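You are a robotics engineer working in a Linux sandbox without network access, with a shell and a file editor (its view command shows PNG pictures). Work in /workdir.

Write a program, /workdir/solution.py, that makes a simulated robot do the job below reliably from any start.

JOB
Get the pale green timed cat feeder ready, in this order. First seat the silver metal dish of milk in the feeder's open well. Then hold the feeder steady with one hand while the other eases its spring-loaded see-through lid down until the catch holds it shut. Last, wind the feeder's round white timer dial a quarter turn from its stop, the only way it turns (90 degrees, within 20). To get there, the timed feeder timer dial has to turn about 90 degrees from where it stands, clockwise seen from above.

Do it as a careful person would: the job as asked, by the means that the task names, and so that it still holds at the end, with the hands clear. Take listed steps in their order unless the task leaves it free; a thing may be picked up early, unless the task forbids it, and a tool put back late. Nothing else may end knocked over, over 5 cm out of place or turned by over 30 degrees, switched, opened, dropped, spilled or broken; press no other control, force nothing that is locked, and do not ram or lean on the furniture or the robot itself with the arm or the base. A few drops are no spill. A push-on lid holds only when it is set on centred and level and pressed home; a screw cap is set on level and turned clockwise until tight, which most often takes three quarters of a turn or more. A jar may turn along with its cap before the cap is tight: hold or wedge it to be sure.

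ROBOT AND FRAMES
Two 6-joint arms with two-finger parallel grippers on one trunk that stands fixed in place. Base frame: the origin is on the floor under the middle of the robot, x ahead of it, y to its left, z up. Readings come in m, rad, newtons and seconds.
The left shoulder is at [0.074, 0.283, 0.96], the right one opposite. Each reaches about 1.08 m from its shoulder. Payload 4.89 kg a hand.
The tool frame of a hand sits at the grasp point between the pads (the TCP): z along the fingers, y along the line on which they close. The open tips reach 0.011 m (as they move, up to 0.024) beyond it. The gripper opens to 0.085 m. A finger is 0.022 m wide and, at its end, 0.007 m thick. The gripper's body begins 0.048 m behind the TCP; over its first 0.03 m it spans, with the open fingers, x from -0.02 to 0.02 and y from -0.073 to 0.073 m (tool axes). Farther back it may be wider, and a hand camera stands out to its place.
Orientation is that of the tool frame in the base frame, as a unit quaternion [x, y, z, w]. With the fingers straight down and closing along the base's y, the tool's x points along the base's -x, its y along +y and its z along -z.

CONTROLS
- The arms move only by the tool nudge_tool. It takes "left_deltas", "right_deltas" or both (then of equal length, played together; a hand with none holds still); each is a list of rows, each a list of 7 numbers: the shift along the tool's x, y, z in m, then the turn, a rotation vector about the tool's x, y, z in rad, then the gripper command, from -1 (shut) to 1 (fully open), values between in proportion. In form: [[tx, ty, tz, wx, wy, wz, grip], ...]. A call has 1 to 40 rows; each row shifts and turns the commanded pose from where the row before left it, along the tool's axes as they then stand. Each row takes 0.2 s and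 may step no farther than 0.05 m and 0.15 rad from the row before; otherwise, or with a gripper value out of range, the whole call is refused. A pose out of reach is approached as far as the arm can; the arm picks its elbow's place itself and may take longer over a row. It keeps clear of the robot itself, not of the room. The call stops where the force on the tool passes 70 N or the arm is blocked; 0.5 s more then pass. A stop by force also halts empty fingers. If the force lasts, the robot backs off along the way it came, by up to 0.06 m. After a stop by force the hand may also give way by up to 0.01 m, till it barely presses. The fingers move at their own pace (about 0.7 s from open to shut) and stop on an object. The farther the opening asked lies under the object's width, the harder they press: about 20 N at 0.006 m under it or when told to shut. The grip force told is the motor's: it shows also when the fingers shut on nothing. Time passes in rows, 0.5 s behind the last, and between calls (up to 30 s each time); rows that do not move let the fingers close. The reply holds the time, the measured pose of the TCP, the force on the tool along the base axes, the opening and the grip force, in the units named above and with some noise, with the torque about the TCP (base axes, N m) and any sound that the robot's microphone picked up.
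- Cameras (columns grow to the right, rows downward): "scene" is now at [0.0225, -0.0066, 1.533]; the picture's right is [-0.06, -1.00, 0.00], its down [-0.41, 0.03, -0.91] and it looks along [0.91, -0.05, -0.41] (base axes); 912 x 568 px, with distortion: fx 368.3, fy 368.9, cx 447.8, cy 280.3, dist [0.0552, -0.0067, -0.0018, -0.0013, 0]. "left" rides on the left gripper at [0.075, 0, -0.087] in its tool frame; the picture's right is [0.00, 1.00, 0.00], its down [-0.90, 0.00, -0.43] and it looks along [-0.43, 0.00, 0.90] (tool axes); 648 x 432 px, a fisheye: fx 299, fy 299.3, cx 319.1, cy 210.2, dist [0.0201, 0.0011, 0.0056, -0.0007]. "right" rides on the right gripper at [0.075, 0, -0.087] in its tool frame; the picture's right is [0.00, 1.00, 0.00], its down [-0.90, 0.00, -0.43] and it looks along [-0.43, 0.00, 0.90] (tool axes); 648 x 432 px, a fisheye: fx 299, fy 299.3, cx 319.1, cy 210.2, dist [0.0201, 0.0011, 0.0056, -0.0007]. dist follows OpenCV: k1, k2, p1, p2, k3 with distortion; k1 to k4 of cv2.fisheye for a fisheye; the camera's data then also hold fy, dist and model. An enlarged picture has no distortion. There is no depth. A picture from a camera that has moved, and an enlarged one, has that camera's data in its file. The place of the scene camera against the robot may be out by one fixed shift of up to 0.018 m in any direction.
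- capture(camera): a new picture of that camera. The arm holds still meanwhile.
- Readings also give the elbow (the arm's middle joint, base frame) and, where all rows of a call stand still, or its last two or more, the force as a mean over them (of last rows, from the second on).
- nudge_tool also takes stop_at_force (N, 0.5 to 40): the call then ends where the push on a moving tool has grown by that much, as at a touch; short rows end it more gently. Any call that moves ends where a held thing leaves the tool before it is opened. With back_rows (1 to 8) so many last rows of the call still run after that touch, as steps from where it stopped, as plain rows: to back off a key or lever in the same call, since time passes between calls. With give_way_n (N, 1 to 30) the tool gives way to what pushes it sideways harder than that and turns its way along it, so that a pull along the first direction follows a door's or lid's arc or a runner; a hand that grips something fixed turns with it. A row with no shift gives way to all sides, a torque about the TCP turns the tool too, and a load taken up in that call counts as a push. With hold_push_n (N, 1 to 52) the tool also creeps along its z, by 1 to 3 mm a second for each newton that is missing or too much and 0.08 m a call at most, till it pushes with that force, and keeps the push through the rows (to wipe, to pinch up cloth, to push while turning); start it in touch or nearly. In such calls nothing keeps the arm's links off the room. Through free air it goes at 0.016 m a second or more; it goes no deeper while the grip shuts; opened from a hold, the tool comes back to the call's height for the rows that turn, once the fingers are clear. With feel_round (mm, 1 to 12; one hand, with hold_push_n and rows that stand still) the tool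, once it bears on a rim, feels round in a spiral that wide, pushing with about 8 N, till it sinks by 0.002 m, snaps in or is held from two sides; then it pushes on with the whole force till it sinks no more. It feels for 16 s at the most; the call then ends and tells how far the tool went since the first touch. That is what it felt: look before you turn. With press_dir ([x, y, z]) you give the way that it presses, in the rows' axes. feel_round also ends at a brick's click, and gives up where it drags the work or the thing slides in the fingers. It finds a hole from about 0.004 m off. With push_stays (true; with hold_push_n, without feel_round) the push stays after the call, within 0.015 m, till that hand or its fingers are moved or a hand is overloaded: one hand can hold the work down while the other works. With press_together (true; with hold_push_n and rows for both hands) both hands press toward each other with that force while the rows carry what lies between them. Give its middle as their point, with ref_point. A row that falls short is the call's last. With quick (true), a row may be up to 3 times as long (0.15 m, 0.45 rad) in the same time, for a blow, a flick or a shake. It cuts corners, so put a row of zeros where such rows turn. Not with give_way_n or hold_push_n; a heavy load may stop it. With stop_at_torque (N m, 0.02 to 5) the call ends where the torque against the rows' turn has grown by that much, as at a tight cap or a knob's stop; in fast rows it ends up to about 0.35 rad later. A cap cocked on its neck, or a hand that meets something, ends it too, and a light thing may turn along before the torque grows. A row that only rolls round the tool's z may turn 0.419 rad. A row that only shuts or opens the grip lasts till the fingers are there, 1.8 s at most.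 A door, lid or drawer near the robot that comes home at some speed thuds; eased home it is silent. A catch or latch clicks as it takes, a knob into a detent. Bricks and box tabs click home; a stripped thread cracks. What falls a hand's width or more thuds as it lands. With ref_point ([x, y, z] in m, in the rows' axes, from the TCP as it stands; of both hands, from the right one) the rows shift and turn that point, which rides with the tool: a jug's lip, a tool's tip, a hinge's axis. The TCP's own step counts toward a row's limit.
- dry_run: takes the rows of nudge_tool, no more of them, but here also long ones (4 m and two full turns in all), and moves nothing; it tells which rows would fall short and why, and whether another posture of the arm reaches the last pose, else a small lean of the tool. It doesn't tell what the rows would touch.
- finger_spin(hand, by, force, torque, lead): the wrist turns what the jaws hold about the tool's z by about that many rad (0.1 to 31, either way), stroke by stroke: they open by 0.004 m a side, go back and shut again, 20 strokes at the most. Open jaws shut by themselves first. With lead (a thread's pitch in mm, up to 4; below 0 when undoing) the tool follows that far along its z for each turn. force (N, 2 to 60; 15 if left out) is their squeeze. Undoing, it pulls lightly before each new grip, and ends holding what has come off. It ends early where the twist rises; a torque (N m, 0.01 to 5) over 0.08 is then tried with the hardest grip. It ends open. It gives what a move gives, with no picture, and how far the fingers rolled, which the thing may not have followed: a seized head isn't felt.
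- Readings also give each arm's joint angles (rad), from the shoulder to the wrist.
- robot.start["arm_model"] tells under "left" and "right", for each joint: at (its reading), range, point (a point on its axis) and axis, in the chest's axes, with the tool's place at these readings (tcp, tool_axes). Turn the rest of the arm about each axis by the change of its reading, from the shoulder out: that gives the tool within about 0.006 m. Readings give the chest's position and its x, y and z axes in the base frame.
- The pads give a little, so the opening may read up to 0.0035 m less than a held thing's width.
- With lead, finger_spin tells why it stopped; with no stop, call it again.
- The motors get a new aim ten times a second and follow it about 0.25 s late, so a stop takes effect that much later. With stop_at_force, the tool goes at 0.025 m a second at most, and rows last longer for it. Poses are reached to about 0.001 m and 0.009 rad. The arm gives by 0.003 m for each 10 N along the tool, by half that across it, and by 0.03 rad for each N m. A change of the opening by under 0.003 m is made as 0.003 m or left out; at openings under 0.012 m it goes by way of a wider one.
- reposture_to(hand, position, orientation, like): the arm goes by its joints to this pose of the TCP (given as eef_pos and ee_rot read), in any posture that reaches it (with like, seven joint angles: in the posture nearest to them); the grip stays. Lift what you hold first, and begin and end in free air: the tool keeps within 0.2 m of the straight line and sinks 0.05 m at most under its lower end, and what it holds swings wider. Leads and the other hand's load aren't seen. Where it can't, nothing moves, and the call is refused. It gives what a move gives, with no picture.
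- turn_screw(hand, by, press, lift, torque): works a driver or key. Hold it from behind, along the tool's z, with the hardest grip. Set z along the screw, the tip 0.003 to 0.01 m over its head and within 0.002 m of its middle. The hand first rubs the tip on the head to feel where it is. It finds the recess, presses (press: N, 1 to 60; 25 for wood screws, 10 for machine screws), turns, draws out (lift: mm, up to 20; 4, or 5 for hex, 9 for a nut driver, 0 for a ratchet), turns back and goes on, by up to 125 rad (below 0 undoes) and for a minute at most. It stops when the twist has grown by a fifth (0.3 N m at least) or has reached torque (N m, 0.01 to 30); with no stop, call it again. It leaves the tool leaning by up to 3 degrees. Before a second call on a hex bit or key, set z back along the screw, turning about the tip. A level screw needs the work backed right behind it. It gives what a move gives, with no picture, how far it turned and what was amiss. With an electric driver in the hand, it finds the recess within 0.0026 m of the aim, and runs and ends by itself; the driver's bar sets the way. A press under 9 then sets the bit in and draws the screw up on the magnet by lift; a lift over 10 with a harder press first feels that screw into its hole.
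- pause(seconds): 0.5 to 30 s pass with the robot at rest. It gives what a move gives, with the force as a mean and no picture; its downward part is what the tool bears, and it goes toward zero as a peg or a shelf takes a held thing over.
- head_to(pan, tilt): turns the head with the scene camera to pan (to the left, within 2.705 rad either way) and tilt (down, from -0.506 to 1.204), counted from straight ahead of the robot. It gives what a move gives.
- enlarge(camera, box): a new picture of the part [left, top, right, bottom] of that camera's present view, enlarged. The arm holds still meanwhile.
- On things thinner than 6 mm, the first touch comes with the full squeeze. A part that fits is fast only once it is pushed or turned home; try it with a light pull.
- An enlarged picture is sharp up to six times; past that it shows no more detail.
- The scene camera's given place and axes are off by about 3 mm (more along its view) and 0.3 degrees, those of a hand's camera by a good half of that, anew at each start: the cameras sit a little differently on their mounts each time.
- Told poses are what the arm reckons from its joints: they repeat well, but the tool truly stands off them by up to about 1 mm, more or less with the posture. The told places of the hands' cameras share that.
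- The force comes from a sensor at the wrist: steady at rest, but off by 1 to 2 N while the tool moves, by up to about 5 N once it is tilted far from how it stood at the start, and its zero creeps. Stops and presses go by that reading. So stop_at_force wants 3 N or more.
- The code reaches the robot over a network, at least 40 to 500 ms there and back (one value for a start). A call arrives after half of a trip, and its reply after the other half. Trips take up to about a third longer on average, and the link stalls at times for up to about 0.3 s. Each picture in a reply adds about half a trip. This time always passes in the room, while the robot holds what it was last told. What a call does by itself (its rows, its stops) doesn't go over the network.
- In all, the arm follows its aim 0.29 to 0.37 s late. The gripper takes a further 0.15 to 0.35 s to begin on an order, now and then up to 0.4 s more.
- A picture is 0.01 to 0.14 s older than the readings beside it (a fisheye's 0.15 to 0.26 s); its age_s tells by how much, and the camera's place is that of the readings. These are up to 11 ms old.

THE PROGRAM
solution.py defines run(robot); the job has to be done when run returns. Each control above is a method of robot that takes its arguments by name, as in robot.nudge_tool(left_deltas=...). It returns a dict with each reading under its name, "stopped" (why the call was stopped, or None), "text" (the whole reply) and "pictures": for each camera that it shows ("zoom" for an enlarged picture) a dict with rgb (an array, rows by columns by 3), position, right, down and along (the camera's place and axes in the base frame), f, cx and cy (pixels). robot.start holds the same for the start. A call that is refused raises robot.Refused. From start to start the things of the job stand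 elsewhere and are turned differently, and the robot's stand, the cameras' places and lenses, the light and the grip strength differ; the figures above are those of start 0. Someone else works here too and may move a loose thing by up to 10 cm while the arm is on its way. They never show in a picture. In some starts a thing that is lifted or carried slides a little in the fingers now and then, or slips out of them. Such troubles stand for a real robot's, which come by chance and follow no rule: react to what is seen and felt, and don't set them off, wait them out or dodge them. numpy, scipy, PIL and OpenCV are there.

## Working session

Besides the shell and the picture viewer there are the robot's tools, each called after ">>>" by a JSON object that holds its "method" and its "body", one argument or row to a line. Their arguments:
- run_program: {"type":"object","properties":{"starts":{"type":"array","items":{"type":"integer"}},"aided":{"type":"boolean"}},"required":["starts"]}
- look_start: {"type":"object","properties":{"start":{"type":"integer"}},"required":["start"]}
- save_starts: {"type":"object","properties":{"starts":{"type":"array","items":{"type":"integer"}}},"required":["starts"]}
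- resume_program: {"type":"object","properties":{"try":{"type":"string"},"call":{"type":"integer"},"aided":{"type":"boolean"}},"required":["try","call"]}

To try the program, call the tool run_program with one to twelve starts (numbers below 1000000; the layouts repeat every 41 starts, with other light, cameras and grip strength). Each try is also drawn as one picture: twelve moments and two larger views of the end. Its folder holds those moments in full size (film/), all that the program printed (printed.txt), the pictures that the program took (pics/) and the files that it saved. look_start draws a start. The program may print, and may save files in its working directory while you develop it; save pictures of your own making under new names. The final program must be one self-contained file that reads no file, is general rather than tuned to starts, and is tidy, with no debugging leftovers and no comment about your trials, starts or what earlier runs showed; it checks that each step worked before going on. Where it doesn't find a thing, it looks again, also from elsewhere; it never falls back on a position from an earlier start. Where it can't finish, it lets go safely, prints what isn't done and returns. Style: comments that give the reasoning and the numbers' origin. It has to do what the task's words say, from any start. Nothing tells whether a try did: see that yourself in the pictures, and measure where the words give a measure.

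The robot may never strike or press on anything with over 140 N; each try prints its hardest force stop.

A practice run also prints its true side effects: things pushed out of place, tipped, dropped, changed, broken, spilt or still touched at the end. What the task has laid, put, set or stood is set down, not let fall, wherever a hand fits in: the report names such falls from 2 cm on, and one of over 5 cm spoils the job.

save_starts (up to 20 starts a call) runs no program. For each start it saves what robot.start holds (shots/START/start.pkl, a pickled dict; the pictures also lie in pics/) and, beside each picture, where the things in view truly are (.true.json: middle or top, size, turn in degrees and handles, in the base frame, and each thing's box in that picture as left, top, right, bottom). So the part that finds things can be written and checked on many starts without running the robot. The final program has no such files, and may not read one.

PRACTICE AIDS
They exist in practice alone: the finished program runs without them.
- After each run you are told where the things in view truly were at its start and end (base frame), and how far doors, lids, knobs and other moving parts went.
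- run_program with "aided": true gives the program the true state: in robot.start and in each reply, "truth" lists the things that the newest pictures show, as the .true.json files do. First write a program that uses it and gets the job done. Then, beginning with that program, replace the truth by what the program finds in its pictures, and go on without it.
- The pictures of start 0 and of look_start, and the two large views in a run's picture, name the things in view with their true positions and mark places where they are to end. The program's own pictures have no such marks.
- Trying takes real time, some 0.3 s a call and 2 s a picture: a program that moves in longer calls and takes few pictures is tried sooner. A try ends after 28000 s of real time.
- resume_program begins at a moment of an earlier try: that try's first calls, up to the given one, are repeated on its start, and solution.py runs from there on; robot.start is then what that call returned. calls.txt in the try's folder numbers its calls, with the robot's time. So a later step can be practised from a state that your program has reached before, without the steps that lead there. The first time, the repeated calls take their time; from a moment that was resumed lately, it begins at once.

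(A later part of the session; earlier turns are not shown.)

```bash
cd /workdir && cat src/b_plan.py
```

```text
# ------------------------------------------------------------------ planning
# A plan is judged by its margins: each is 0 at a limit and 1 where there is
# room enough. All functions here take a whole batch of candidates at once.

Plan = namedtuple("Plan", "cost worst values")


def search(judge, low, high, rng, first=600, size=120, rounds=14):
    """Cross-entropy search in a box; judge gives (list of margins, further cost)."""
    low, high = np.array(low, float), np.array(high, float)

    def rate(shares):
        margins, extra = judge(low + shares * (high - low))
        margins = np.stack([np.reshape(m, (len(shares), -1)).min(1) for m in margins], 1)
        # Comfort is traded freely; a margin near its limit weighs much more.
        cost = np.maximum(1 - margins, 0) ** 2 + 10 * np.maximum(0.3 - margins, 0)
        return np.column_stack([cost.sum(1) + extra, margins.min(1), shares])

    pool = rate(rng.random((first, len(low))))
    for _ in range(rounds):
        pool = pool[np.argsort(pool[:, 0])[:size // 5]]
        elite = pool[:, 2:]
        # Children of the best few, spread as the elite is: several basins can live on.
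        parents = elite[rng.integers(len(elite) // 2, size=size)]
        steps = elite[rng.integers(len(elite), size=size)] - elite[rng.integers(len(elite), size=size)]
        children = parents + steps * rng.random((size, 1)) + rng.normal(0, 0.01, parents.shape)
        pool = np.vstack([pool, rate(np.clip(children, 0, 1))])
    best = pool[pool[:, 0].argmin()]
    return Plan(best[0], best[1], low + best[2:] * (high - low))


def best_plan(searches, attempts=3, good=0.5):
    """The best (choice, plan) of a dict of searches, searching again while it is tight."""
    found = []
    for _ in range(attempts):
        found += [(choice, run_search()) for choice, run_search in searches.items()]
        choice, plan = min(found, key=lambda f: (f[1].worst < 0, f[1].cost))
        if plan.worst > good:
            break
    return (choice, plan) if plan.worst >= 0 else (None, None)


def reach_margins(posture):
    """Margins of a run of poses against the arm's reach and joint limits."""
    bend, roll = posture.joints[..., 4], posture.joints[..., 5]
    # The roll can't pass through its half turn; a jump in it shows such a pass.
    jump = np.abs(np.diff(roll, axis=-1, prepend=roll[..., :1]))
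    return [(posture.spare - 0.003) / 0.015,
            (1.2 - np.abs(bend - np.pi / 2)) / 0.2,          # well off the wrist's singular bends
            np.minimum((Arm.ROLL_LIMIT - 0.05 - np.abs(roll)) / 0.2, (2.5 - jump) / 2)]


def room_margin(posture, corner):
    """The fingers may come close to the counter; the rest stays above the bowl and scale too."""
    gap = gaps(posture, room_solids(corner))
    gap[..., FINGERS] += 0.015
    return (gap - 0.012) / 0.02


def dish_grip(foot, azimuth, lean, side):
    """The tool pose that pinches the wall of a level dish, whose foot is at foot.

    The pads lie flat on the sloping wall at that azimuth, so the dish stays level.
    lean swings the hand about the line between the pads; side puts the camera to
    the one or the other side.
    """
    upright = turn(2, azimuth) @ turn(1, np.pi + DISH_WALL) @ turn(2, side * np.pi / 2)
    axes = upright @ turn(1, lean)
    rim = foot + (DISH_R - 0.001) * vec(np.cos(azimuth), np.sin(azimuth), 0) + DISH_HEIGHT * UP
    bite = rim + (DISH_BITE - 0.01) * upright[..., 2]
    return bite - (tip_reach(0) - 0.01) * axes[..., 2], axes


def seat_of(feeder, azimuth):
    """Where the dish's foot goes: 3 mm off the well's middle, to leave the outer finger room."""
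    return placed(feeder, WELL) - 0.003 * vec(np.cos(azimuth), np.sin(azimuth), 0)


HOVER_Z = DECK_Z + 0.022    # the dish's foot clears the feeder even if it slides in the fingers
BACK_OFF = 0.07             # how far a hand stands back along its fingers before and after a grip


def carry_height(feeder, places, start_z):
    """The foot's height: low, so that a slip is harmless, and rising at 45 degrees to the feeder."""
    ramps = [top - np.maximum(distance(places, [solid]) - DISH_R - 0.015, 0)
             for solid, top in ((body_solid(feeder), HOVER_Z), (dial_solid(feeder), DIAL_TOP + 0.018))]
    return np.maximum(np.maximum(*ramps), max(start_z, SCALE_Z) + 0.022)


def curve(start, end, bends, count):
    """Points of a Bezier curve that leaves the straight line by two bends."""
    t = np.linspace(0, 1, count)[:, None]
    first, second = np.split(bends[..., None, :], 2, -1)
    return start + t * (end - start) + 3 * t * (1 - t) * ((1 - t) * first + t * second)


def judge_route(bends, dish, feeder, corner):
    """The dish's way to the well, seen from above: short, over the counter and clear of the lid."""
    ends = dish[:2], placed(feeder, WELL)[:2]
    x, y = np.moveaxis(curve(*ends, bends, 24), -1, 0)
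    middle = vec(x, y, HOVER_Z + DISH_HEIGHT / 2)
    gap = distance(middle, [lid_solid(feeder, LID_OPEN)] + room_solids(corner)[:-1]) - DISH_R
    length = np.hypot(np.diff(x), np.diff(y)).sum(1)
    overhang = np.maximum(0.05 - on_counter(corner, middle).min(1), 0)
    return [(gap - 0.004) / 0.022], 3 * length + 10 * overhang


def plan_routes(dish, feeder, corner, rng):
    """The straight way if it is free, else one on the near and one on the far side of the lid."""
    def judge(bends):
        return judge_route(bends, dish, feeder, corner)

    if judge(np.zeros((1, 4)))[0][0].min() > 0.7:
        return [np.zeros(4)]
    return [search(judge, [low, -0.2] * 2, [high, 0.3] * 2, rng, rounds=10).values
            for low, high in ((-0.45, 0), (0, 0.2))]


def carry_path(values, dish, feeder, count):
    """Places of the dish's foot and azimuths of the grip from the pick to above the well."""
    pick, put = values[..., None, :1], values[..., None, 1:2]
    seat = seat_of(feeder, put[..., 0])[..., :2]
    x, y = np.moveaxis(curve(dish[:2], seat, values[..., 5:], count), -1, 0)
    feet = vec(x, y, carry_height(feeder, vec(x, y, COUNTER_Z), dish[2]))
    return feet, curve(pick, put, values[..., 3:5], count)[..., 0]


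def plan_dish(arm, side, route, dish, feeder, corner, rng):
    """Search the grip's azimuth at the pick, in the well and on the way, its lean, and the way itself."""
    solids = feeder_solids(feeder, LID_OPEN)

    def judge(values):
        pick, put, lean = values[:, :1], values[:, 1:2], values[:, 2:3]
        back = np.array([0, BACK_OFF / 2, BACK_OFF])[:, None]
        p, axes = dish_grip(dish, pick, lean, side)
        taking = arm.posture(p - back * axes[..., 2], np.repeat(axes, 3, 1), DISH_JAW)
        p, axes = dish_grip(seat_of(feeder, put), put, lean, side)
        leaving = arm.posture(p - back * axes[..., 2], np.repeat(axes, 3, 1), RELEASE_JAW)
        feet, azimuths = carry_path(values, dish, feeder, 14)
        carrying = arm.posture(*dish_grip(feet, azimuths, lean, side), 0.004)
        runs = (taking, carrying, leaving)
        walls = gaps(leaving, wall_solids(feeder))
        margins, cost = judge_route(values[:, 5:], dish, feeder, corner)
        margins += list(np.min([[m.min(1) for m in reach_margins(run)] for run in runs], 0))
        margins += [np.concatenate([room_margin(run, corner) for run in runs], 1),
                    (gaps(taking, solids) - 0.004) / 0.012,
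                    (gaps(carrying, solids) - 0.005) / 0.015,
                    (gaps(leaving, solids[1:]) - 0.003) / 0.012,
                    (walls[..., FINGERS] - 0.0005) / 0.006,
                    (walls[..., BEHIND_FINGERS] + 0.006) / 0.007]
        swing = np.abs(np.diff(azimuths, axis=1)).sum(1)
        return margins, cost + 0.15 * swing + 1.5 * lean[:, 0] ** 2

    near_sides = [arm.bearing(place) + np.pi for place in (dish, feeder)]
    middle = np.r_[near_sides, 0, 0, 0, route]
    spread = np.r_[2.4, 2.4, 0.7, 1.5, 1.5, [0.1] * 4]
    return search(judge, middle - spread, middle + spread, rng, size=90, rounds=22)


NOSE = 0.016          # the shut fingertips act as a ball this far beyond the TCP,
NOSE_R = 0.009        # of about this radius
HOLD_RISE = 0.04      # the holding hand comes straight down from this high


def nose_pose(point, axes):
    return point - NOSE * axes[..., 2], axes


def hold_pose(values, feeder):
    """The pose of the hand whose shut fingertips rest on the feeder's deck."""
    x, y, bearing, tilt, roll = np.moveaxis(values, -1, 0)[:5]
    return nose_pose(placed(feeder, vec(x, y, DECK_Z + NOSE_R)), pointing(bearing, tilt, roll))


def lid_path(values, feeder, shares):
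    """Poses of the hand whose fingertips go round the hinge from behind the lid to its top."""
    values = values[..., None]
    # The hand changes its stance late, when the lid lies well under the fingers.
    stance = values[..., 6:11, :] + shares ** 2 * values[..., 11:16, :]
    across, radius, bearing, tilt, roll = np.moveaxis(stance, -2, 0)
    angle = values[..., 5, :] * (1 - shares) + shares * (NOSE_R + LID_HALF_THICK) / radius
    return nose_pose(placed(feeder, lid_point(across, radius, angle)), pointing(bearing, tilt, roll))


def lid_angles(posture, feeder):
    """For each of an arm's balls, the angle at which it would stop the opening lid."""
    x, y, z = np.moveaxis(local(feeder, posture.balls) - HINGE, -1, 0)
    radius = np.hypot(y, z)
    beyond = np.hypot(np.maximum(np.abs(x) - BODY_X, 0), np.maximum(radius - LID_LENGTH, 0))
    bulk = np.sqrt(np.maximum(posture.radii ** 2 - beyond ** 2, 0))
    angle = np.arctan2(z, -y) % (2 * np.pi) - (bulk + LID_HALF_THICK) / radius
    return np.where(bulk > 0, angle, np.pi)


def plan_lid(holder, pusher, lid_angle, feeder, corner, rng):
    """Search where one hand presses on the deck, and the other hand's way with the lid."""
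    solids = feeder_solids(feeder, lid_angle)
    shares = np.linspace(0, 1, 8)

    def judge(values):
        p, axes = hold_pose(values[:, None], feeder)
        hold = holder.posture(p + [[0, 0, 0], [0, 0, HOLD_RISE]], np.repeat(axes, 2, 1), 0)
        held = hold._replace(balls=hold.balls[:, :1])
        p, axes = lid_path(values, feeder, shares)
        nose = local(feeder, p + NOSE * axes[..., 2]) - HINGE
        way = np.concatenate([p[:, :1] - BACK_OFF * axes[:, :1, :, 2], p, p[:, -1:] + HOLD_RISE * UP], 1)
        push = pusher.posture(way, axes[:, np.r_[0, :len(shares), -1]], 0)
        entry, end = push._replace(balls=push.balls[:, :2]), push._replace(balls=push.balls[:, -2])
        stops = lid_angles(push._replace(balls=push.balls[:, 1:-1]), feeder)
        radius = np.hypot(nose[..., 1], nose[..., 2])
        # How far the lid runs ahead of the fingertips. Where this lead grows, the lid's
        # edge has to slide up the hand at a flat angle, and can wedge there.
        lead = (np.arctan2(nose[..., 2], -nose[..., 1]) - stops.min(-1))[:, :-1] * radius[:, :-1]
        inside = np.minimum(LID_LENGTH - radius, BODY_X - np.abs(nose[..., 0]))
        margins = reach_margins(hold) + reach_margins(push) + [
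            room_margin(hold, corner), room_margin(push, corner),
            (gaps(hold, solids[1:3]) - 0.006) / 0.008,                     # off the key and the dial
            (gaps(hold, [lid_sweep(feeder)]) - 0.004) / 0.008,
            (gaps(held, solids[:1])[..., BEHIND_FINGERS] - 0.002) / 0.008,
            (on_counter(corner, hold.balls[:, 0, 0]) + 0.02) / 0.04,       # no press on an overhang
            (gaps(entry, solids) - 0.003) / 0.006,
            (gaps(end, feeder_solids(feeder, 0))[..., BEHIND_FINGERS] - 0.002) / 0.008,
            (gaps(push, solids[1:3]) - 0.006) / 0.008,
            (inside - 0.002 - 0.006 * shares) / 0.008, (radius - 0.05) / 0.05,
            (0.06 - lead) / 0.035, (0.005 - np.diff(lead, axis=1)) / 0.005,
            (gap_between(push._replace(balls=push.balls[:, 1::2]), held) - 0.012) / 0.025,
            (gap_between(end, hold._replace(balls=hold.balls[:, 0])) - 0.012) / 0.025]
        return margins, 0.2 * values[:, 3] ** 2 + 0.1 * (values[:, 13:] ** 2).sum(1)

    hold_way, push_way = holder.bearing(feeder), pusher.bearing(feeder)
    ranges = [(-0.07, 0.07), (-0.112, -0.05), (hold_way - 1.5, hold_way + 1.5), (0, 1.2), (-np.pi, np.pi),
              (lid_angle + rad(5), lid_angle + rad(35)),
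              (-0.08, 0.08), (0.07, 0.156), (push_way - 1.3, push_way + 1.3), (0, 1.3), (-np.pi, np.pi),
              (-0.08, 0.08), (-0.05, 0.05), (-0.7, 0.7), (-0.6, 0.6), (-1, 1)]
    return search(judge, *np.transpose(ranges), rng, size=100, rounds=45)


LID_DRAWN = rad(72)   # friction in the hinge holds the lid down to about 53 degrees


def draw_path(values, feeder, angles):
    """Poses of an open hand whose far finger hooks over the lid's top edge and goes with it."""
    across, bearing, tilt, flip = np.moveaxis(values, -1, 0)[..., None]
    z = pointing(bearing, tilt)[..., 2]
    behind = unit(np.cross(turn(2, feeder[2])[:, 0], z))     # square to the edge, toward the hooking finger
    y = behind * np.sign(flip)[..., None]
    edge = placed(feeder, lid_point(across, LID_LENGTH, angles + LID_HALF_THICK / LID_LENGTH))
    position = edge - behind * JAW_MAX / 2 - z * (tip_reach(JAW_MAX) - 0.014)
    return position, np.repeat(np.stack([np.cross(y, z), y, z], -1), len(angles), -3)


DRAW_ANGLES = np.linspace(LID_OPEN + rad(6), LID_DRAWN, 6)


def plan_draw(arm, held, feeder, corner, rng):
    """Search how to draw a lid forward that leans away beyond the reach of the shut fingers."""
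    closing = turn(2, feeder[2]) @ turn(0, -LID_OPEN) @ -UP

    def judge(values):
        p, axes = draw_path(values, feeder, DRAW_ANGLES)
        back = p[:, [0, -1]] - BACK_OFF * axes[:, :1, :, 2]
        way = np.concatenate([back[:, :1], p, back[:, 1:]], 1)
        run = arm.posture(way, axes[:, :1].repeat(way.shape[1], 1), JAW_MAX)
        entry, end = run._replace(balls=run.balls[:, :2]), run._replace(balls=run.balls[:, -2:])
        margins = reach_margins(run) + [
            room_margin(run, corner), (gap_between(run, held) - 0.012) / 0.025,
            (gaps(entry, [lid_solid(feeder, LID_OPEN)]) - 0.002) / 0.008,
            (gaps(end, [lid_solid(feeder, LID_DRAWN)])[..., BEHIND_FINGERS] - 0.003) / 0.008,
            (np.abs(axes[:, 0, :, 1] @ closing) - 0.35) / 0.3]       # the pad has to face the way it pulls
        return margins, 0

    way = arm.bearing(feeder)
    return search(judge, [-0.06, way - 1, 0, -1], [0.06, way + 1, 1.1, 1], rng, first=400, size=60, rounds=10)


def dial_path(values, feeder, angles):
    """Poses of a hand that holds the knob's head and has turned it clockwise by these angles."""
    bearing, tilt = values[..., :1], values[..., 1:2]
    axes = pointing(bearing - angles, tilt)
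    # The pads meet the head 8 mm from their tips; tilted, their corners need a little more height.
    rise = np.maximum(DECK_Z + 0.003 + 0.008 * np.cos(tilt) + 0.01 * np.sin(tilt) - DIAL[2], 0)
    head = placed(feeder, DIAL) + rise[..., None] * UP
    return head - (tip_reach(2 * DIAL_R) - 0.008) * axes[..., 2], axes


DIAL_RISE = 0.05


def plan_dial(arm, feeder, corner, stroke, rng):
    """Search the bearing and tilt from which one stroke turns the dial that far."""
    solids = feeder_solids(feeder, 0)

    def judge(values):
        p, axes = dial_path(values, feeder, np.linspace(0, stroke, 7))
        way = np.concatenate([p[:, :1] + DIAL_RISE * UP, p, p[:, -1:] + DIAL_RISE * UP], 1)
        run = arm.posture(way, axes[:, np.r_[0, :7, -1]], DIAL_JAW)
        margins = reach_margins(run) + [room_margin(run, corner),
                                        (gaps(run, solids)[..., BEHIND_FINGERS] - 0.003) / 0.01]
        return margins, values[:, 1] ** 2

    way = arm.bearing(feeder) + stroke / 2
    return search(judge, [way - 1.5, 0], [way + 1.5, 1.0], rng, first=300, size=60, rounds=8)


def plan_view(arm, target, way, solids, other, corner, rng):
    """Search a pose from which a hand's camera looks down at the target, about along a bearing."""
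    def judge(values):
        run = arm.posture(*view_pose(values[:, None], target), JAW_MAX)
        margins = reach_margins(run) + [room_margin(run, corner), (gaps(run, solids) - 0.02) / 0.03,
                                        (gap_between(run, other) - 0.02) / 0.04]
        return margins, ((values - [way, 0.55, 0.3]) ** 2) @ [1, 1, 20]

    return search(judge, [way - 1, 0.2, 0.25], [way + 1, 1.1, 0.5], rng, first=300, size=50, rounds=6)


def view_pose(values, target):
    """The tool pose whose camera sees the target from a bearing, a slant and a distance."""
    bearing, slant, far = np.moveaxis(values, -1, 0)
    # The camera leans 0.44 rad toward the fingers. Aiming 0.24 above its middle keeps them off the target.
    axes = pointing(bearing, slant - 0.2)
    lens = target - far[..., None] * pointing(bearing, slant)[..., 2]
    return lens - axes @ [0.075, 0, -0.087], axes


def plan_way(arm, start, goal, jaw, solids, other, rng):
    """Search a way through free air between two sets of joints; by the joints it stays in reach."""
    steps = np.arange(24)

    def judge(bends):
        joints = curve(start, goal, bends, len(steps))
        position, axes = arm.pose(joints)
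        run = arm.posture(position, axes, jaw)
        clear = np.minimum(gaps(run, solids).min(-1), gap_between(run, other) - 0.005)
        # Near its ends the way can't have much more room than they have.
        first, last = np.maximum(clear[0, [0, -1]], 0.002)
        wanted = np.minimum(np.minimum(first + 0.003 * steps, last + 0.003 * steps[::-1]), 0.045)
        lowest = min(position[0, [0, -1], 2])
        margins = [(clear / wanted)[:, 1:-1] * 1.5 - 0.5, (position[..., 2] - lowest + 0.03) / 0.025,
                   joints[..., 2] / min(start[2], goal[2], 0.4) * 2 - 1,
                   (Arm.ROLL_LIMIT - np.abs(joints[..., 5])) / 0.05,
                   (1.35 - np.abs(joints[..., 4] - np.pi / 2)) / 0.15]
        return margins, 0.3 * (bends ** 2).sum(1)

    if min(np.min(m) for m in judge(np.zeros((1, 12)))[0]) > 0.8:
        return Plan(0, 1, np.zeros(12))
    spread = np.tile([0.35, 0.6, 0.9, 0.7, 0.5, 0.6], 2)
    return search(judge, -spread, spread, rng, first=300, size=60, rounds=14)
```

```bash
cd /workdir && cat src/c_rig.py && cat src/d_aided.py && cat src/z_debug.py
```

```text
# ------------------------------------------------------------------- moving

MAX_ROWS = 40
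ROW_TURN = 0.135      # a row may turn 0.15 rad


def grip_value(jaw):
    return 2 * jaw / JAW_MAX - 1


def resample(positions, axes, step):
    """Poses along a path, one for each row; it starts and ends gently."""
    turns = Rotation.from_matrix(axes)
    effort = np.maximum(np.linalg.norm(np.diff(positions, axis=0), axis=1) / step,
                        (turns[:-1].inv() * turns[1:]).magnitude() / min(ROW_TURN, 8 * step))
    marks = np.r_[0, np.cumsum(effort + 1e-6)]
    lengths = np.ones(int(marks[-1]) + 2)
    lengths[[0, -1]] = 0.5
    at = np.minimum(np.r_[0, np.cumsum(lengths)] / lengths.sum(), 1) * marks[-1]
    return np.column_stack([np.interp(at, marks, c) for c in positions.T]), Slerp(marks, turns)(at).as_matrix()


def rows_along(positions, axes, jaw):
    """The rows of nudge_tool that go from each pose to the next."""
    shifts = np.einsum("nij,ni->nj", axes[:-1], np.diff(positions, axis=0))
    turns = Rotation.from_matrix(np.swapaxes(axes[:-1], 1, 2) @ axes[1:]).as_rotvec()
    return np.column_stack([shifts, turns, np.full(len(shifts), grip_value(jaw))]).tolist()


def still_rows(jaw, count=1):
    return [[0, 0, 0, 0, 0, 0, grip_value(jaw)]] * count


class Rig:
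    """The two arms, with the newest readings."""

    def __init__(self, robot):
        self.robot, self.state = robot, robot.start
        self.arms = {hand: Arm(hand, robot.start) for hand in HANDS}
        self.jaws = dict.fromkeys(HANDS, JAW_MAX)      # as last asked
        self.heard = ""

    def pose(self, hand):
        return np.array(self.state[hand + "_eef_pos"]), Rotation.from_quat(self.state[hand + "_ee_rot"]).as_matrix()

    def width(self, hand):
        return self.state[hand + "_grip_width"]

    def posture(self, hand):
        return self.arms[hand].posture(*self.pose(hand), np.clip(self.width(hand), 0, JAW_MAX))

    def call(self, control, **arguments):
        reply = getattr(self.robot, control)(**arguments)
        self.state = {**self.state, **reply}           # a picture comes without the arms' readings
        self.heard += str(reply.get("heard") or "")
        return reply

    def play(self, hand, rows, **options):
        """Run rows; tells whether they all ran."""
        for first in range(0, len(rows), MAX_ROWS):
            part = rows[first:first + MAX_ROWS]
            self.jaws[hand] = (part[-1][6] + 1) / 2 * JAW_MAX
            if self.call("nudge_tool", **{hand + "_deltas": part}, **options)["stopped"]:
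                return False
        return True

    def follow(self, hand, positions, axes, step=0.04, **options):
        """Go through poses from where the hand stands, at most that step a row."""
        position, now = self.pose(hand)
        positions = np.vstack([position, positions])
        axes = np.concatenate([now[None], np.broadcast_to(axes, (len(positions) - 1, 3, 3))])
        return self.play(hand, rows_along(*resample(positions, axes, step), self.jaws[hand]), **options)

    def shift(self, hand, by, step=0.02, **options):
        position, axes = self.pose(hand)
        return self.follow(hand, position + by, axes, step, **options)

    def back_off(self, hand, length=BACK_OFF):
        return self.shift(hand, -length * self.pose(hand)[1][:, 2])

    def set_jaw(self, hand, jaw):
        """A row that only moves the fingers lasts till they are there."""
        return self.play(hand, still_rows(jaw))


import pickle, time
def _truth(reply,name):
    for t in reply.get('truth') or []:
        if t['name']==name: return t
class Eyes:
    """AIDED stand-in"""
    def __init__(self,rig): self.rig=rig; self.n=0
    def shot(self,cam,what,belief):
        r=self.rig.call('capture',camera=cam)
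        if cam=='scene': self.scene=r['pictures']['scene']
        c=np.array([0.88,0,0.85]) if belief is None else np.r_[belief[:2],0.85]
        uv=_project(self.scene,c+np.array([[i,j,k] for i in(-1,1) for j in(-1,1) for k in(-1,1)])*([0.25,0.4,0.05] if belief is None else [0.2,0.22,0.05]))
        r2=self.rig.call('enlarge',camera='scene',box=[int(v) for v in (*uv.min(0),*uv.max(0))])
        T={t['name']:t for t in (r2.get('truth') or [])+(r.get('truth') or [])}
        pickle.dump(dict(cam=cam,what=what,belief=belief,pic=r['pictures'][cam],zoom=r2['pictures']['zoom'],truth=T,state={k:v for k,v in self.rig.state.items() if k not in('pictures','truth')}),open(f'look_{self.n:02d}_{what}_{cam}.pkl','wb')); self.n+=1
        return T
    def _f(self,T):
        f=T.get('timed feeder'); return None if f is None else np.array([*f['centre'][:2],rad(f['yaw'])])
    def _d(self,T):
        d=T.get('feeder dish')
        if d is not None: print('   dish',d['centre'],d.get('tilt'))
        return None if d is None else np.array(d['centre'])-[0,0,0.02]
    def survey(self):
        T=self.shot('scene','survey',None); f=self._f(T)
        c=self.scene
        import sys; sys.path.insert(0,'/workdir')
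        return find_corner(c,f)+[-0.014,0.006],f,self._d(T)
    def feeder(self,hand,near):
        f=self._f(self.shot(hand,'feeder',near))
        if f is not None and moved(f,near)>0.004: print('   FEEDER MOVED',near,f)
        return f
    def dish(self,hand,near,feeder): return self._d(self.shot(hand,'dish',near))
def _project(cam,P):
    d=P-np.asarray(cam['position']); x,y,z=d@np.asarray(cam['right']),d@np.asarray(cam['down']),d@np.asarray(cam['along'])
    a,b=x/z,y/z; k1,k2,p1,p2,k3=cam['dist']; r2=np.minimum(a*a+b*b,4); g=1+k1*r2+k2*r2**2+k3*r2**3
    a,b=a*g+2*p1*a*b+p2*(r2+2*a*a),b*g+p1*(r2+2*b*b)+2*p2*a*b
    return np.stack([cam['cx']+cam['f']*a,cam['cy']+cam['fy']*b],-1)
def find_corner(c,f):
    def sample(P):
        uv=_project(c,P).astype(np.float32)
        return cv2.remap(np.log(c['rgb'].astype(np.float32)+8),uv[...,0],uv[...,1],cv2.INTER_LINEAR,borderMode=cv2.BORDER_REPLICATE)
    def step(v,n):
        r=np.convolve(v,np.r_[np.ones(n),-np.ones(n)]/n,'valid'); return r.argmax()+n-0.5
    xs=np.arange(0.45,0.9,0.003); ys=np.arange(f[1]-0.45,f[1]-0.1,0.01)
    X,Y=np.meshgrid(xs,ys,indexing='ij'); L=sample(vec(X,Y,0.775))
    fx=0.45+0.003*step(np.median(L[...,0]-L[...,2],1),6)
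    ys=np.arange(f[1]-0.15,f[1]+0.35,0.003); zs=np.arange(0.62,0.73,0.01)
    Y,Z=np.meshgrid(ys,zs,indexing='ij'); L=sample(vec(fx+0.02,Y,Z))
    return np.array([fx,ys[0]+0.003*step(-np.median(L[...,2],1),8)])


# ---- development log
import inspect as _inspect
np.set_printoptions(precision=3,suppress=True,linewidth=200)
_call=Rig.call
import builtins as _b
_file=open('log.txt','w')
def _log(*a): _b.print(*a,file=_file,flush=True)
def print(*a):
    _log(*a)
    if str(a[0]).startswith('Not done'): _b.print(*a)
def _logged(self,control,**a):
    L=_call(self,control,**a)
    if control=='nudge_tool':
        h='left' if 'left_deltas' in a else 'right'
        who=[f.function for f in _inspect.stack(0)[1:7] if f.function not in('call','play','follow','shift','run','_wrapped')][:2]
        std=('stopped','text','time_s','truth','pictures','chest position','chest axes','head pan, tilt')
        ex={k:v for k,v in L.items() if k not in std and not k.startswith(('left_','right_')) and 'joints allow' not in k}
        _log(f"{L['time_s']:.1f}",'<'.join(who),h[0],len(a[h+'_deltas']),np.array(L[h+'_eef_pos']),'w',L[h+'_grip_width'],'F',L[h+'_wrist_force'],'Fo',L[OTHER[h]+'_wrist_force'],('TOUCH' if 'as much as was asked' in (L['stopped'] or '') else 'STOP '+L['stopped'] if L['stopped'] else ''),{k:v for k,v in ex.items() if not k.startswith('stopped in')} or '')
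    return L
Rig.call=_logged
_best=best_plan
def best_plan(searches,**k):
    c,p=_best(searches,**k)
    if not (p is not None and len(p.values)==12 and p.worst>0.7): print('   plan',c,None if p is None else (round(float(p.cost),2),round(float(p.worst),2),p.values))
    return c,p
```

```bash
cd /workdir && cat src/d_sight.py
```

```text
# ------------------------------------------------------------------- seeing
# A thing is found by laying its outline over a picture and comparing the colours
# just inside and just outside of it. Differences of logarithms don't depend on
# the light or on a camera's colour cast.

class Picture:
    """One picture, as logarithms of its colours; what can't be trusted is NaN."""

    def __init__(self, data, shift=0.0):
        self.data = data
        self.position = np.add(data["position"], shift)
        self.axes = np.transpose([data["right"], data["down"], data["along"]])
        self.logs = np.log(cv2.GaussianBlur(np.float32(data["rgb"]), (0, 0), 0.8) + 8)
        if data.get("model") == "fisheye":      # its corners are black
            rows, columns = np.indices(self.logs.shape[:2])
            self.logs[np.hypot(columns - data["cx"], rows - data["cy"]) > 1.08 * data["f"]] = np.nan

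    def pixels(self, points):
        data = self.data
        x, y, z = np.moveaxis(np.float32(points - self.position) @ np.float32(self.axes), -1, 0)
        if data.get("model") == "fisheye":
            off = np.hypot(x, y) + 1e-9
            angle = np.arctan2(off, z)
            scale = angle * np.polyval(np.float32([*data["dist"][::-1], 1]), angle ** 2) / off
            u, v = x * scale, y * scale
        else:
            u, v = x / np.maximum(z, 1e-3), y / np.maximum(z, 1e-3)
            if "dist" in data:
                k1, k2, p1, p2, k3 = data["dist"]
                square = np.minimum(u * u + v * v, 4)
                scale = np.polyval([k3, k2, k1, 1], square)
                u, v = (u * scale + 2 * p1 * u * v + p2 * (square + 2 * u * u),
                        v * scale + 2 * p2 * u * v + p1 * (square + 2 * v * v))
        return np.stack([data["cx"] + data["f"] * u, data["cy"] + data.get("fy", data["f"]) * v], -1)

    def colours(self, points):
        """Logarithms of red, green and blue, along the first axis."""
        places = np.float32(self.pixels(points)).reshape(-1, points.shape[-2], 2)
        found = cv2.remap(self.logs, places, None, cv2.INTER_LINEAR, borderValue=[np.nan] * 3)
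        return np.moveaxis(found.reshape(points.shape), -1, 0)

    def hide(self, points):
        """Leave out what lies behind the hull of these points."""
        hull = cv2.convexHull(np.int32(np.clip(self.pixels(points), -9999, 9999)))
        cv2.fillConvexPoly(self.logs, hull, [np.nan] * 3)

    def hide_arm(self, posture):
        for centre, radius in zip(posture.balls, posture.radii * 1.15 + 0.002):
            ray = centre - self.position
            if ray @ self.axes[:, 2] > radius:
                side = unit(np.cross(ray, self.axes[:, 1] + [0, 0, 1e-3]))
                self.hide(centre + ring(radius, 12)[:, :2] @ [side, unit(np.cross(ray, side))])


def climb(score, candidates, scales, stages, rng):
    """The best of the candidates, each improved by ever smaller random steps.

    A stage is (how far from the outline to compare, how many candidates go on).
    """
    for reach, keep in stages:
        scores = np.concatenate([score(part, reach) for part in np.array_split(candidates, len(candidates) // 2000 + 1)])
        candidates = candidates[np.argsort(-scores)[:keep]]
        for size in (1, 0.7, 0.5, 0.35, 0.25, 0.15):
            trials = candidates[:, None] + rng.normal(size=(len(candidates), 40, len(scales))) * scales * reach * size
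            trials[:, 0] = candidates
            best = score(trials.reshape(-1, len(scales)), reach).reshape(len(trials), -1).argmax(1)
            candidates = trials[np.arange(len(trials)), best]
    return candidates[score(candidates, stages[-1][0]).argmax()]


def lattice(*axes):
    return np.stack(np.meshgrid(*axes, indexing="ij"), -1).reshape(-1, len(axes))


def feeder_edges():
    """Points on the edges of the body, key and knob, with the normals of the two faces that meet there."""
    edges = []          # point, normal, normal, greener inside (1) or outside (-1), room inside
    for low, high, spacing, sign in (((-BODY_X, BODY_FRONT, 0.803), (BODY_X, BODY_BACK, DECK_Z), 0.018, 1),
                                     (KEY - [KEY_X, KEY_Y, 0.005], KEY + [KEY_X, KEY_Y, 0], 0.007, -1)):
        middle, half = np.add(high, low) / 2, np.subtract(high, low) / 2
        for along, one, two in (np.eye(3)[np.roll([0, 1, 2], k)] for k in range(3)):
            count = max(round(2 * half @ along / spacing), 1)
            edges += [(middle + half * (a * one + b * two + t * along), a * one, b * two, sign, half[:2].min() / 2)
                      for a in (1, -1) for b in (1, -1) for t in (2 * np.arange(count) + 1) / count - 1]
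    edges += [(DIAL + DIAL_R * out + (DIAL_TOP - DIAL[2]) * up, out, up, -1, DIAL_R / 2)
              for out in ring(1, 12) for up in (UP, -UP)]
    return [np.array(column) for column in zip(*edges)]


EDGE_POINTS, EDGE_ONE, EDGE_TWO, EDGE_SIGN, EDGE_ROOM = feeder_edges()


def feeder_contrast(picture, poses, reach):
    """How well each edge point shows for each pose (up to 1); NaN where it is no outline or is hidden."""
    axes, places = turn(2, poses[:, 2]), poses * [1, 1, 0]
    view = np.einsum("nij,ni->nj", axes, picture.position - places)[:, None] - EDGE_POINTS
    outline = (dot(view, EDGE_ONE) > 0) != (dot(view, EDGE_TWO) > 0)
    outward = unit(EDGE_ONE + EDGE_TWO)
    pairs = np.vstack([EDGE_POINTS - np.minimum(reach, EDGE_ROOM)[:, None] * outward, EDGE_POINTS + reach * outward])
    red, green, _ = picture.colours(pairs @ np.swapaxes(axes, 1, 2) + places[:, None])
    inside, outside = np.split(green - red, 2, -1)
    # The feeder is greener by 0.27 than anything grey, and by more than wood or the key.
    return np.where(outline, np.tanh(EDGE_SIGN * (inside - outside) / 0.25), np.nan)


def fit_feeder(picture, candidates, stages, rng):
    """The feeder's pose, or None unless enough of its outline shows to pin it down."""
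    def score(poses, reach):
        return np.nansum(feeder_contrast(picture, poses, reach) - 0.2, 1)

    pose = climb(score, candidates, np.array([0.7, 0.7, 5]), stages, rng)
    contrast = feeder_contrast(picture, pose[None], 2 * stages[-1][0])[0]
    shown = contrast > 0.35
    # Each point that shows fixes the pose square to its edge and to the line of sight.
    view = local(pose, picture.position) - EDGE_POINTS[shown]
    normal = unit(np.cross(np.cross(EDGE_ONE, EDGE_TWO)[shown], view))
    fixes = np.column_stack([normal[:, :2], np.cross(EDGE_POINTS[shown], normal)[:, 2] / 0.12])
    firmness = np.linalg.eigvalsh(fixes.T @ fixes)[0]
    share = shown.sum() / max(np.isfinite(contrast).sum(), 1)
    STAT.update(share=share, firm=firmness, n=shown.sum(), pose=pose)
    return pose if share > 0.65 and firmness > 1.5 else None


RIM = ring(1, 40)
RIM_R = DISH_R + 0.0007     # to the outside of the rolled edge


def dish_axes(poses):
    return turn(0, poses[..., 3]) @ turn(1, poses[..., 4])


def dish_contrast(picture, poses, reach):
    """How well each point of the rim shows, and how like milk the bottom looks.

    A pose is the middle of the rim and its tilts about x and y.
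    """
    milk = ring(0.02, 4) - 0.015 * UP
    points = np.vstack([RIM * (RIM_R - reach), RIM * (RIM_R + reach), milk])
    colours = picture.colours(points @ np.swapaxes(dish_axes(poses), 1, 2) + poses[:, None, :3])
    inside, outside, (red, green, blue) = np.split(colours, [len(RIM), 2 * len(RIM)], -1)
    # Polished steel mirrors its surroundings, so any difference in colour counts.
    step = inside - outside
    tint = np.linalg.norm(step - step.mean(0), axis=0)
    rim = np.tanh(np.hypot(step.mean(0), 2 * tint) / 0.4)
    # Unlike the teal bowl, the wood and the scale, milk and steel are nearly grey and not dark.
    unlike = np.maximum.reduce([np.abs(green - red + 0.05) - 0.22, np.abs(blue - red + 0.15) - 0.45, 3.9 - green])
    return rim, np.nan_to_num(np.clip(unlike / 0.15, 0, 1)).mean(-1)


def fit_dish(picture, candidates, scales, stages, rng):
    """The dish's foot and its upward direction, or None unless most of its rim shows."""
    def score(poses, reach):
        rim, unlike = dish_contrast(picture, poses, reach)
        return np.nansum(rim - 0.3, 1) / len(RIM) - 0.3 * unlike - 0.3 * (poses[:, 3:] ** 2).sum(1)

    pose = climb(score, candidates, np.array(scales), stages, rng)
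    rim, unlike = (part[0] for part in dish_contrast(picture, pose[None], 1.5 * stages[-1][0]))
    shown, seen = (rim > 0.45).sum(), np.isfinite(rim).sum()
    STAT.update(share=shown / max(seen, 1), n=shown, unlike=unlike, pose=pose, mean=np.nanmean(rim))
    if shown > 0.7 * seen and shown > 0.45 * len(RIM) and unlike < 0.5:
        up = dish_axes(pose)[:, 2]
        return pose[:3] - DISH_HEIGHT * up, up
    return None


def step_at(places, values, width):
    """Where the values rise most, and by how much."""
    rise = np.nan_to_num(np.convolve(values, np.r_[np.ones(width), -np.ones(width)] / width, "valid"))
    i = rise.argmax()
    return places[i + width - 1:i + width + 1].mean(), rise[i]


def find_corner(picture, feeder):
    """The counter's front left corner, or None; the robot stands square to the counter."""
    # The wooden top ends over white doors, 25 mm under its surface.
    xs = np.arange(0.45, 0.9, 0.003)
    red, _, blue = picture.colours(vec(xs[:, None], feeder[1] - np.arange(0.1, 0.45, 0.01), COUNTER_Z - 0.025))
    front, rise = step_at(xs, np.median(red - blue, 1), 6)
    # The doors, 20 mm farther back, end against the darker room.
    ys = feeder[1] + np.arange(-0.2, 0.4, 0.003)
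    blue = picture.colours(vec(front + 0.02, ys[:, None], np.arange(0.62, 0.73, 0.01)))[2]
    left, fall = step_at(ys, -np.median(blue, 1), 8)
    STAT.update(rise=rise, fall=fall)
    return np.array([front, left]) if min(rise, fall) > 0.2 else None


def span(middle, half, step):
    count = int(np.ceil(half / step))
    return middle + step * np.arange(-count, count + 1)


FEEDER_STAGES = ((0.02, 16), (0.008, 5), (0.003, 2), (0.0012, 1))
DISH_STAGES = ((0.005, 12), (0.0025, 4), (0.001, 2))
MOVED_BY = 0.12       # someone may move a thing by 0.1


def survey(picture, rng):
    """The feeder's pose and the dish's foot from anywhere on the counter that the arms reach."""
    feeder = fit_feeder(picture, lattice(span(0.88, 0.25, 0.025), span(0, 0.45, 0.025), span(0, 3, 0.21)),
                        FEEDER_STAGES, rng)
    # From afar the dish's size tells little of its height, so it is taken to stand level on the scale.
    dish = fit_dish(picture, lattice(span(0.88, 0.25, 0.006), span(0, 0.45, 0.006), [SCALE_Z + DISH_HEIGHT], [0], [0]),
                    [0.6, 0.6, 0, 0, 0], DISH_STAGES[:2], rng)
    return feeder, dish and dish[0]


STAT = {}
```

```bash
cd /workdir && cat src/e_job.py
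```

```text
# ------------------------------------------------------------------ the job

PARK = {hand: (np.array([0.45, side * 0.40, 1.15]), pointing(-side * 0.5, 0.5))
        for hand, side in (("left", 1), ("right", -1))}    # out of the scene camera's view of the work
TOUCH = 5             # N: above the force sensor's error on the move
DIAL_AIM = rad(100)   # the timer runs back from the moment it is let go,
DIAL_RUN = rad(4)     # by this much a second
ATTEMPTS = 6


def moved(before, after):
    """How far the feeder's far corners lie from where they were."""
    return np.linalg.norm(after[:2] - before[:2]) + 0.14 * abs(wrap(after[2] - before[2]))


class Job:
    def __init__(self, robot):
        self.rig = Rig(robot)
        self.arms = self.rig.arms
        self.eyes = Eyes(self.rig)
        self.rng = np.random.default_rng(0)
        self.corner = self.feeder = self.dish = None
        self.lid_angle = LID_OPEN

    # -- going places

    def solids(self):
        solids = [box((0.6, -2, 0), (2, 2, 1.03))] if self.corner is None else room_solids(self.corner)
        if self.feeder is not None:
            solids += feeder_solids(self.feeder, self.lid_angle)
        if self.dish is not None:
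            solids.append(post(self.dish, DISH_R, self.dish[2] + DISH_HEIGHT))
        return solids

    def travel(self, hand, position, axes, jaw):
        """Take an empty hand to a pose by a way that touches nothing."""
        rig, arm = self.rig, self.arms[hand]
        start, goal = rig.posture(hand).joints, arm.solve(position, axes)[0]
        # The fingers move on the way, so they count as open if they are at either end.
        widest = max(jaw, rig.jaws[hand])
        if jaw < widest or np.abs(goal - start).max() < 0.3:
            rig.set_jaw(hand, jaw)
            widest = jaw
        _, plan = best_plan({hand: lambda: plan_way(arm, start, goal, widest, self.solids(),
                                                    rig.posture(OTHER[hand]), self.rng)}, attempts=4)
        if plan is None:
            raise GiveUp(f"the {hand} hand has no free way")
        rig.jaws[hand] = jaw
        if not rig.follow(hand, *arm.pose(curve(start, goal, plan.values, 60)[1:])):
            raise GiveUp(f"the {hand} hand was stopped on its way: {rig.state['stopped']}")
        if np.linalg.norm(rig.pose(hand)[0] - position) > 0.01:
            raise GiveUp(f"the {hand} hand fell short of its aim")

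    def park(self, hand):
        if np.linalg.norm(self.rig.pose(hand)[0] - PARK[hand][0]) > 0.02:
            self.travel(hand, *PARK[hand], self.rig.jaws[hand])

    def view(self, hand, target, swing=0.0):
        """Bring a hand's camera over a place; tells whether it has a pose for that."""
        arm = self.arms[hand]
        plan = plan_view(arm, target, arm.bearing(target) + swing, self.solids(),
                         self.rig.posture(OTHER[hand]), self.corner, self.rng)
        if plan.worst < 0.3:
            return False
        self.travel(hand, *view_pose(plan.values, target), JAW_MAX)
        return True

    # -- finding things

    def survey(self):
        """Find the counter, the feeder and the dish with the scene camera."""
        for hand in HANDS:
            self.park(hand)
        for pan, tilt in ((0.05, 0.6), (0.25, 0.5), (-0.2, 0.7)):
            self.rig.call("head_to", pan=pan, tilt=tilt)
            found = self.eyes.survey()
            if found:
                self.corner, self.feeder, self.dish = found
                break
        else:
            raise GiveUp("the feeder and the dish are not in sight")
        # The scene camera may be 2 cm out; a hand's camera is good to 2 mm.
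        self.view("left", placed(self.feeder, [0, 0, DECK_Z]))
        self.check_feeder("left", HANDS)

    def check_feeder(self, hand, free_hands):
        """Look at the feeder from a hand, or else from elsewhere; tells how far it was from the belief."""
        found = self.eyes.feeder(hand, self.feeder)
        for helper, swing in [(h, s) for s in (0, 0.7, -0.7) for h in free_hands]:
            if found is None and self.view(helper, placed(self.feeder, [0, 0, DECK_Z]), swing):
                found = self.eyes.feeder(helper, self.feeder)
        if found is None:
            raise GiveUp("the feeder is not in sight")
        shift, self.feeder = moved(self.feeder, found), found
        return shift

    def check_dish(self, hand):
        """The same for the dish, when no hand holds it."""
        found = self.eyes.dish(hand, self.dish, self.feeder)
        for helper, swing in [(h, s) for s in (0, 0.7, -0.7) for h in (hand, OTHER[hand])]:
            if found is None:
                self.park(OTHER[helper])
                if self.view(helper, self.dish, swing):
                    found = self.eyes.dish(helper, self.dish, self.feeder)
        if found is None:
            raise GiveUp("the dish is not in sight")
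        shift, self.dish = np.linalg.norm(found - self.dish), found
        return shift

    # -- the dish

    def dish_is_seated(self):
        offset = local(self.feeder, self.dish) - WELL
        return np.abs(offset[:2]).max() < 0.02 and offset[2] < 0.007

    def seat_dish(self):
        for _ in range(ATTEMPTS):
            routes = plan_routes(self.dish, self.feeder, self.corner, self.rng)
            choice, plan = best_plan({
                (hand, side, i): partial(plan_dish, self.arms[hand], side, route, self.dish, self.feeder,
                                         self.corner, self.rng)
                for hand in HANDS for side in (1, -1) for i, route in enumerate(routes)}, good=0.3)
            if plan is None:
                raise GiveUp("neither arm can bring the dish to the well")
            hand, side, _ = choice
            self.park(OTHER[hand])
            if not self.take_dish(hand, side, plan.values):
                continue
            if self.carry_dish(hand, side, plan.values):
                self.lower_dish(hand, plan.values[1])
            self.release_dish(hand)
            self.check_feeder(hand, (hand,))
            self.check_dish(hand)
            if self.dish_is_seated():
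                return
        raise GiveUp("the dish would not go into the well")

    def holds_dish(self, hand):
        """Shut on the wall the fingers read 3 to 4 mm, on nothing 0."""
        return 0.001 < self.rig.width(hand) < 0.009

    def take_dish(self, hand, side, values):
        rig = self.rig
        pick, _, lean = values[:3]
        position, axes = dish_grip(self.dish, pick, lean, side)
        self.travel(hand, position - BACK_OFF * axes[:, 2], axes, DISH_JAW)
        if self.check_dish(hand) > 0.015 or np.linalg.norm(rig.pose(hand)[0] - position) > BACK_OFF + 0.01:
            return False
        position, axes = dish_grip(self.dish, pick, lean, side)
        rig.follow(hand, position - 0.04 * axes[:, 2], axes, 0.015)
        if rig.follow(hand, position, axes, 0.005, stop_at_force=TOUCH):
            rig.set_jaw(hand, 0)
            if self.holds_dish(hand):
                return True
            rig.set_jaw(hand, DISH_JAW)
        rig.back_off(hand)
        self.check_dish(hand)
        return False

    def carry_dish(self, hand, side, values):
        """Carry the dish to above the well; tells whether it is still in the fingers there."""
        rig = self.rig
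        feet, azimuths = carry_path(values, self.dish, self.feeder, 40)
        positions, axes = dish_grip(feet, azimuths, values[2], side)
        grip = self.rig.pose(hand)
        arrived = (rig.follow(hand, positions[0], axes[0], 0.008) and self.holds_dish(hand)
                   and rig.follow(hand, positions, axes, 0.02) and self.holds_dish(hand))
        position, now = rig.pose(hand)
        self.dish = position + now @ grip[1].T @ (self.dish - grip[0])
        return arrived

    def lower_dish(self, hand, azimuth):
        rig = self.rig
        self.check_feeder(hand, (OTHER[hand],))
        seen = self.eyes.dish(hand, self.dish, self.feeder)
        if seen is not None:
            self.dish = seen
        way = seat_of(self.feeder, azimuth) - self.dish
        rig.shift(hand, way * [1, 1, 0], 0.01)
        before = rig.pose(hand)[0]
        if rig.shift(hand, (way[2] + 0.012) * UP, 0.005, stop_at_force=TOUCH):
            rig.shift(hand, -0.022 * UP, 0.0015, stop_at_force=TOUCH - 1)
        self.dish = self.dish + way * [1, 1, 0] + rig.pose(hand)[0] - before

    def release_dish(self, hand):
        self.rig.set_jaw(hand, RELEASE_JAW)
        self.rig.back_off(hand)

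    # -- the lid

    def plan_lid(self, holders, lid_angle):
        return best_plan({hand: partial(plan_lid, self.arms[hand], self.arms[OTHER[hand]], lid_angle,
                                        self.feeder, self.corner, self.rng) for hand in holders})

    def shut_lid(self):
        for _ in range(ATTEMPTS):
            holder, plan = self.plan_lid(HANDS, self.lid_angle)
            draw = None
            if plan is None or plan.worst < 0.4:
                holder, plan, draw = self.plan_lid_in_two(holder, plan)
            pusher = OTHER[holder]
            self.park(pusher)
            if not self.hold_feeder(holder, plan.values):
                continue
            if draw is not None:
                self.draw_lid(pusher, draw.values)
            caught = self.ease_lid(pusher, plan.values)
            self.park(pusher)
            self.rig.shift(holder, HOLD_RISE * UP)
            if caught:
                return
        raise GiveUp("the lid's catch did not take")

    def plan_lid_in_two(self, holder, plan):
        """Where the shut fingers can hardly get behind the lid, the open hand first draws it forward."""
        options = [(plan.worst, holder, plan, None)] if plan else []
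        for hand in HANDS:
            _, rest = self.plan_lid((hand,), LID_DRAWN)
            if rest:
                held = self.arms[hand].posture(*hold_pose(rest.values, self.feeder), 0)
                draw = plan_draw(self.arms[OTHER[hand]], held, self.feeder, self.corner, self.rng)
                options.append((min(rest.worst, draw.worst), hand, rest, draw))
        best = max(options, key=lambda option: option[0], default=(-1,))
        if best[0] < 0:
            raise GiveUp("the lid is out of reach")
        return best[1:]

    def hold_feeder(self, hand, values):
        """Press the shut fingertips on the feeder's deck and leave them there."""
        rig = self.rig
        position, axes = hold_pose(values, self.feeder)
        self.travel(hand, position + HOLD_RISE * UP, axes, 0)
        if self.check_feeder(hand, (OTHER[hand],)) > 0.01:
            return False
        position, axes = hold_pose(values, self.feeder)
        rig.follow(hand, position + 0.014 * UP, axes, 0.01)
        touched = not rig.follow(hand, position - 0.012 * UP, axes, 0.002, stop_at_force=TOUCH - 1)
        if touched:
            rig.play(hand, still_rows(0, 5), hold_push_n=8, push_stays=True, press_dir=(axes.T @ -UP).tolist())
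            return True
        rig.follow(hand, position + HOLD_RISE * UP, axes, 0.01)
        return False

    def draw_lid(self, hand, values):
        rig = self.rig
        positions, axes = draw_path(values, self.feeder, DRAW_ANGLES)
        self.travel(hand, positions[0] - BACK_OFF * axes[0, :, 2], axes[0], JAW_MAX)
        if (rig.follow(hand, positions[0], axes[0], 0.005, stop_at_force=TOUCH)
                and rig.follow(hand, positions, axes, 0.005, stop_at_force=2 * TOUCH)):
            self.lid_angle = LID_DRAWN
        rig.back_off(hand)

    def ease_lid(self, hand, values):
        """Take the lid down with the shut fingertips; tells whether the catch clicked."""
        rig = self.rig
        positions, axes = lid_path(values, self.feeder, np.linspace(0, 1, 30))
        self.travel(hand, positions[0] - BACK_OFF * axes[0, :, 2], axes[0], 0)
        rig.heard = ""
        if not rig.follow(hand, positions[0], axes[0], 0.005, stop_at_force=TOUCH):
            rig.back_off(hand)
            return False
        rig.follow(hand, positions[:-1], axes[:-1], 0.015)
        rig.follow(hand, positions[-1] - 0.008 * UP, axes[-1], 0.002, stop_at_force=TOUCH + 2)
        rig.follow(hand, positions[-1] + HOLD_RISE * UP, axes[-1], 0.015)
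        if "click" in rig.heard:
            self.lid_angle = 0
        return "click" in rig.heard

    # -- the dial

    def plan_strokes(self):
        """One stroke if an arm can swing that far round the dial, else two or three."""
        options = []
        for count in (1, 2, 3):
            stroke = (DIAL_AIM + (count - 1) * 2.5 * DIAL_RUN) / count      # a new grip takes about 2.5 s
            hand, plan = best_plan({hand: partial(plan_dial, self.arms[hand], self.feeder, self.corner,
                                                  stroke, self.rng) for hand in HANDS}, attempts=1)
            if plan:
                options.append((plan.worst, hand, plan.values, count, stroke))
                if plan.worst > 0.35:
                    break
        if not options:
            raise GiveUp("the dial is out of reach")
        return max(options, key=lambda option: option[0])[1:]

    def holds_dial(self, hand):
        return abs(self.rig.width(hand) - 2 * DIAL_R) < 0.005

    def take_dial(self, hand, values):
        rig = self.rig
        positions, axes = dial_path(values, self.feeder, np.zeros(1))
        self.travel(hand, positions[0] + DIAL_RISE * UP, axes[0], DIAL_JAW)
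        if self.check_feeder(hand, (OTHER[hand],)) > 0.01:
            return False
        positions, axes = dial_path(values, self.feeder, np.zeros(1))
        rig.follow(hand, positions[0] + 0.03 * UP, axes[0], 0.01)
        if rig.follow(hand, positions[0], axes[0], 0.005, stop_at_force=TOUCH):
            rig.set_jaw(hand, 0)
            if self.holds_dial(hand):
                return True
            rig.set_jaw(hand, DIAL_JAW)
        rig.follow(hand, positions[0] + DIAL_RISE * UP, axes[0], 0.015)
        return False

    def wind_dial(self):
        rig = self.rig
        for _ in range(ATTEMPTS):
            hand, values, count, stroke = self.plan_strokes()
            self.park(OTHER[hand])
            if self.take_dial(hand, values):
                break
        else:
            raise GiveUp("the dial could not be gripped")
        wound = 0
        for left in range(count, 0, -1):
            part = stroke if left > 1 else min(DIAL_AIM - wound, stroke + rad(5))
            positions, axes = dial_path(values, self.feeder, np.linspace(0, part, 20))
            if not (rig.follow(hand, positions[1:], axes[1:]) and self.holds_dial(hand)):
                raise GiveUp("the dial did not follow the fingers")
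            wound += part
            if left > 1:
                began = rig.state["time_s"]
                back = rows_along(*resample(positions[::-1], axes[::-1], 0.04), DIAL_JAW)
                rig.play(hand, still_rows(DIAL_JAW) + back + still_rows(0))
                wound -= DIAL_RUN * (rig.state["time_s"] - began - 1.2)
        position, axes = rig.pose(hand)
        away = resample(np.array([position, position + DIAL_RISE * UP]), np.array([axes, axes]), 0.04)
        rig.play(hand, still_rows(DIAL_JAW) + rows_along(*away, DIAL_JAW))


def run(robot):
    job = Job(robot)
    steps = [("seating the dish", job.seat_dish), ("shutting the lid", job.shut_lid),
             ("winding the dial", job.wind_dial)]
    try:
        job.survey()
        while steps:
            steps[0][1]()
            steps.pop(0)
    except (GiveUp, robot.Refused) as reason:
        print(f"Not done: {', '.join(name for name, _ in steps)} ({reason})")
```

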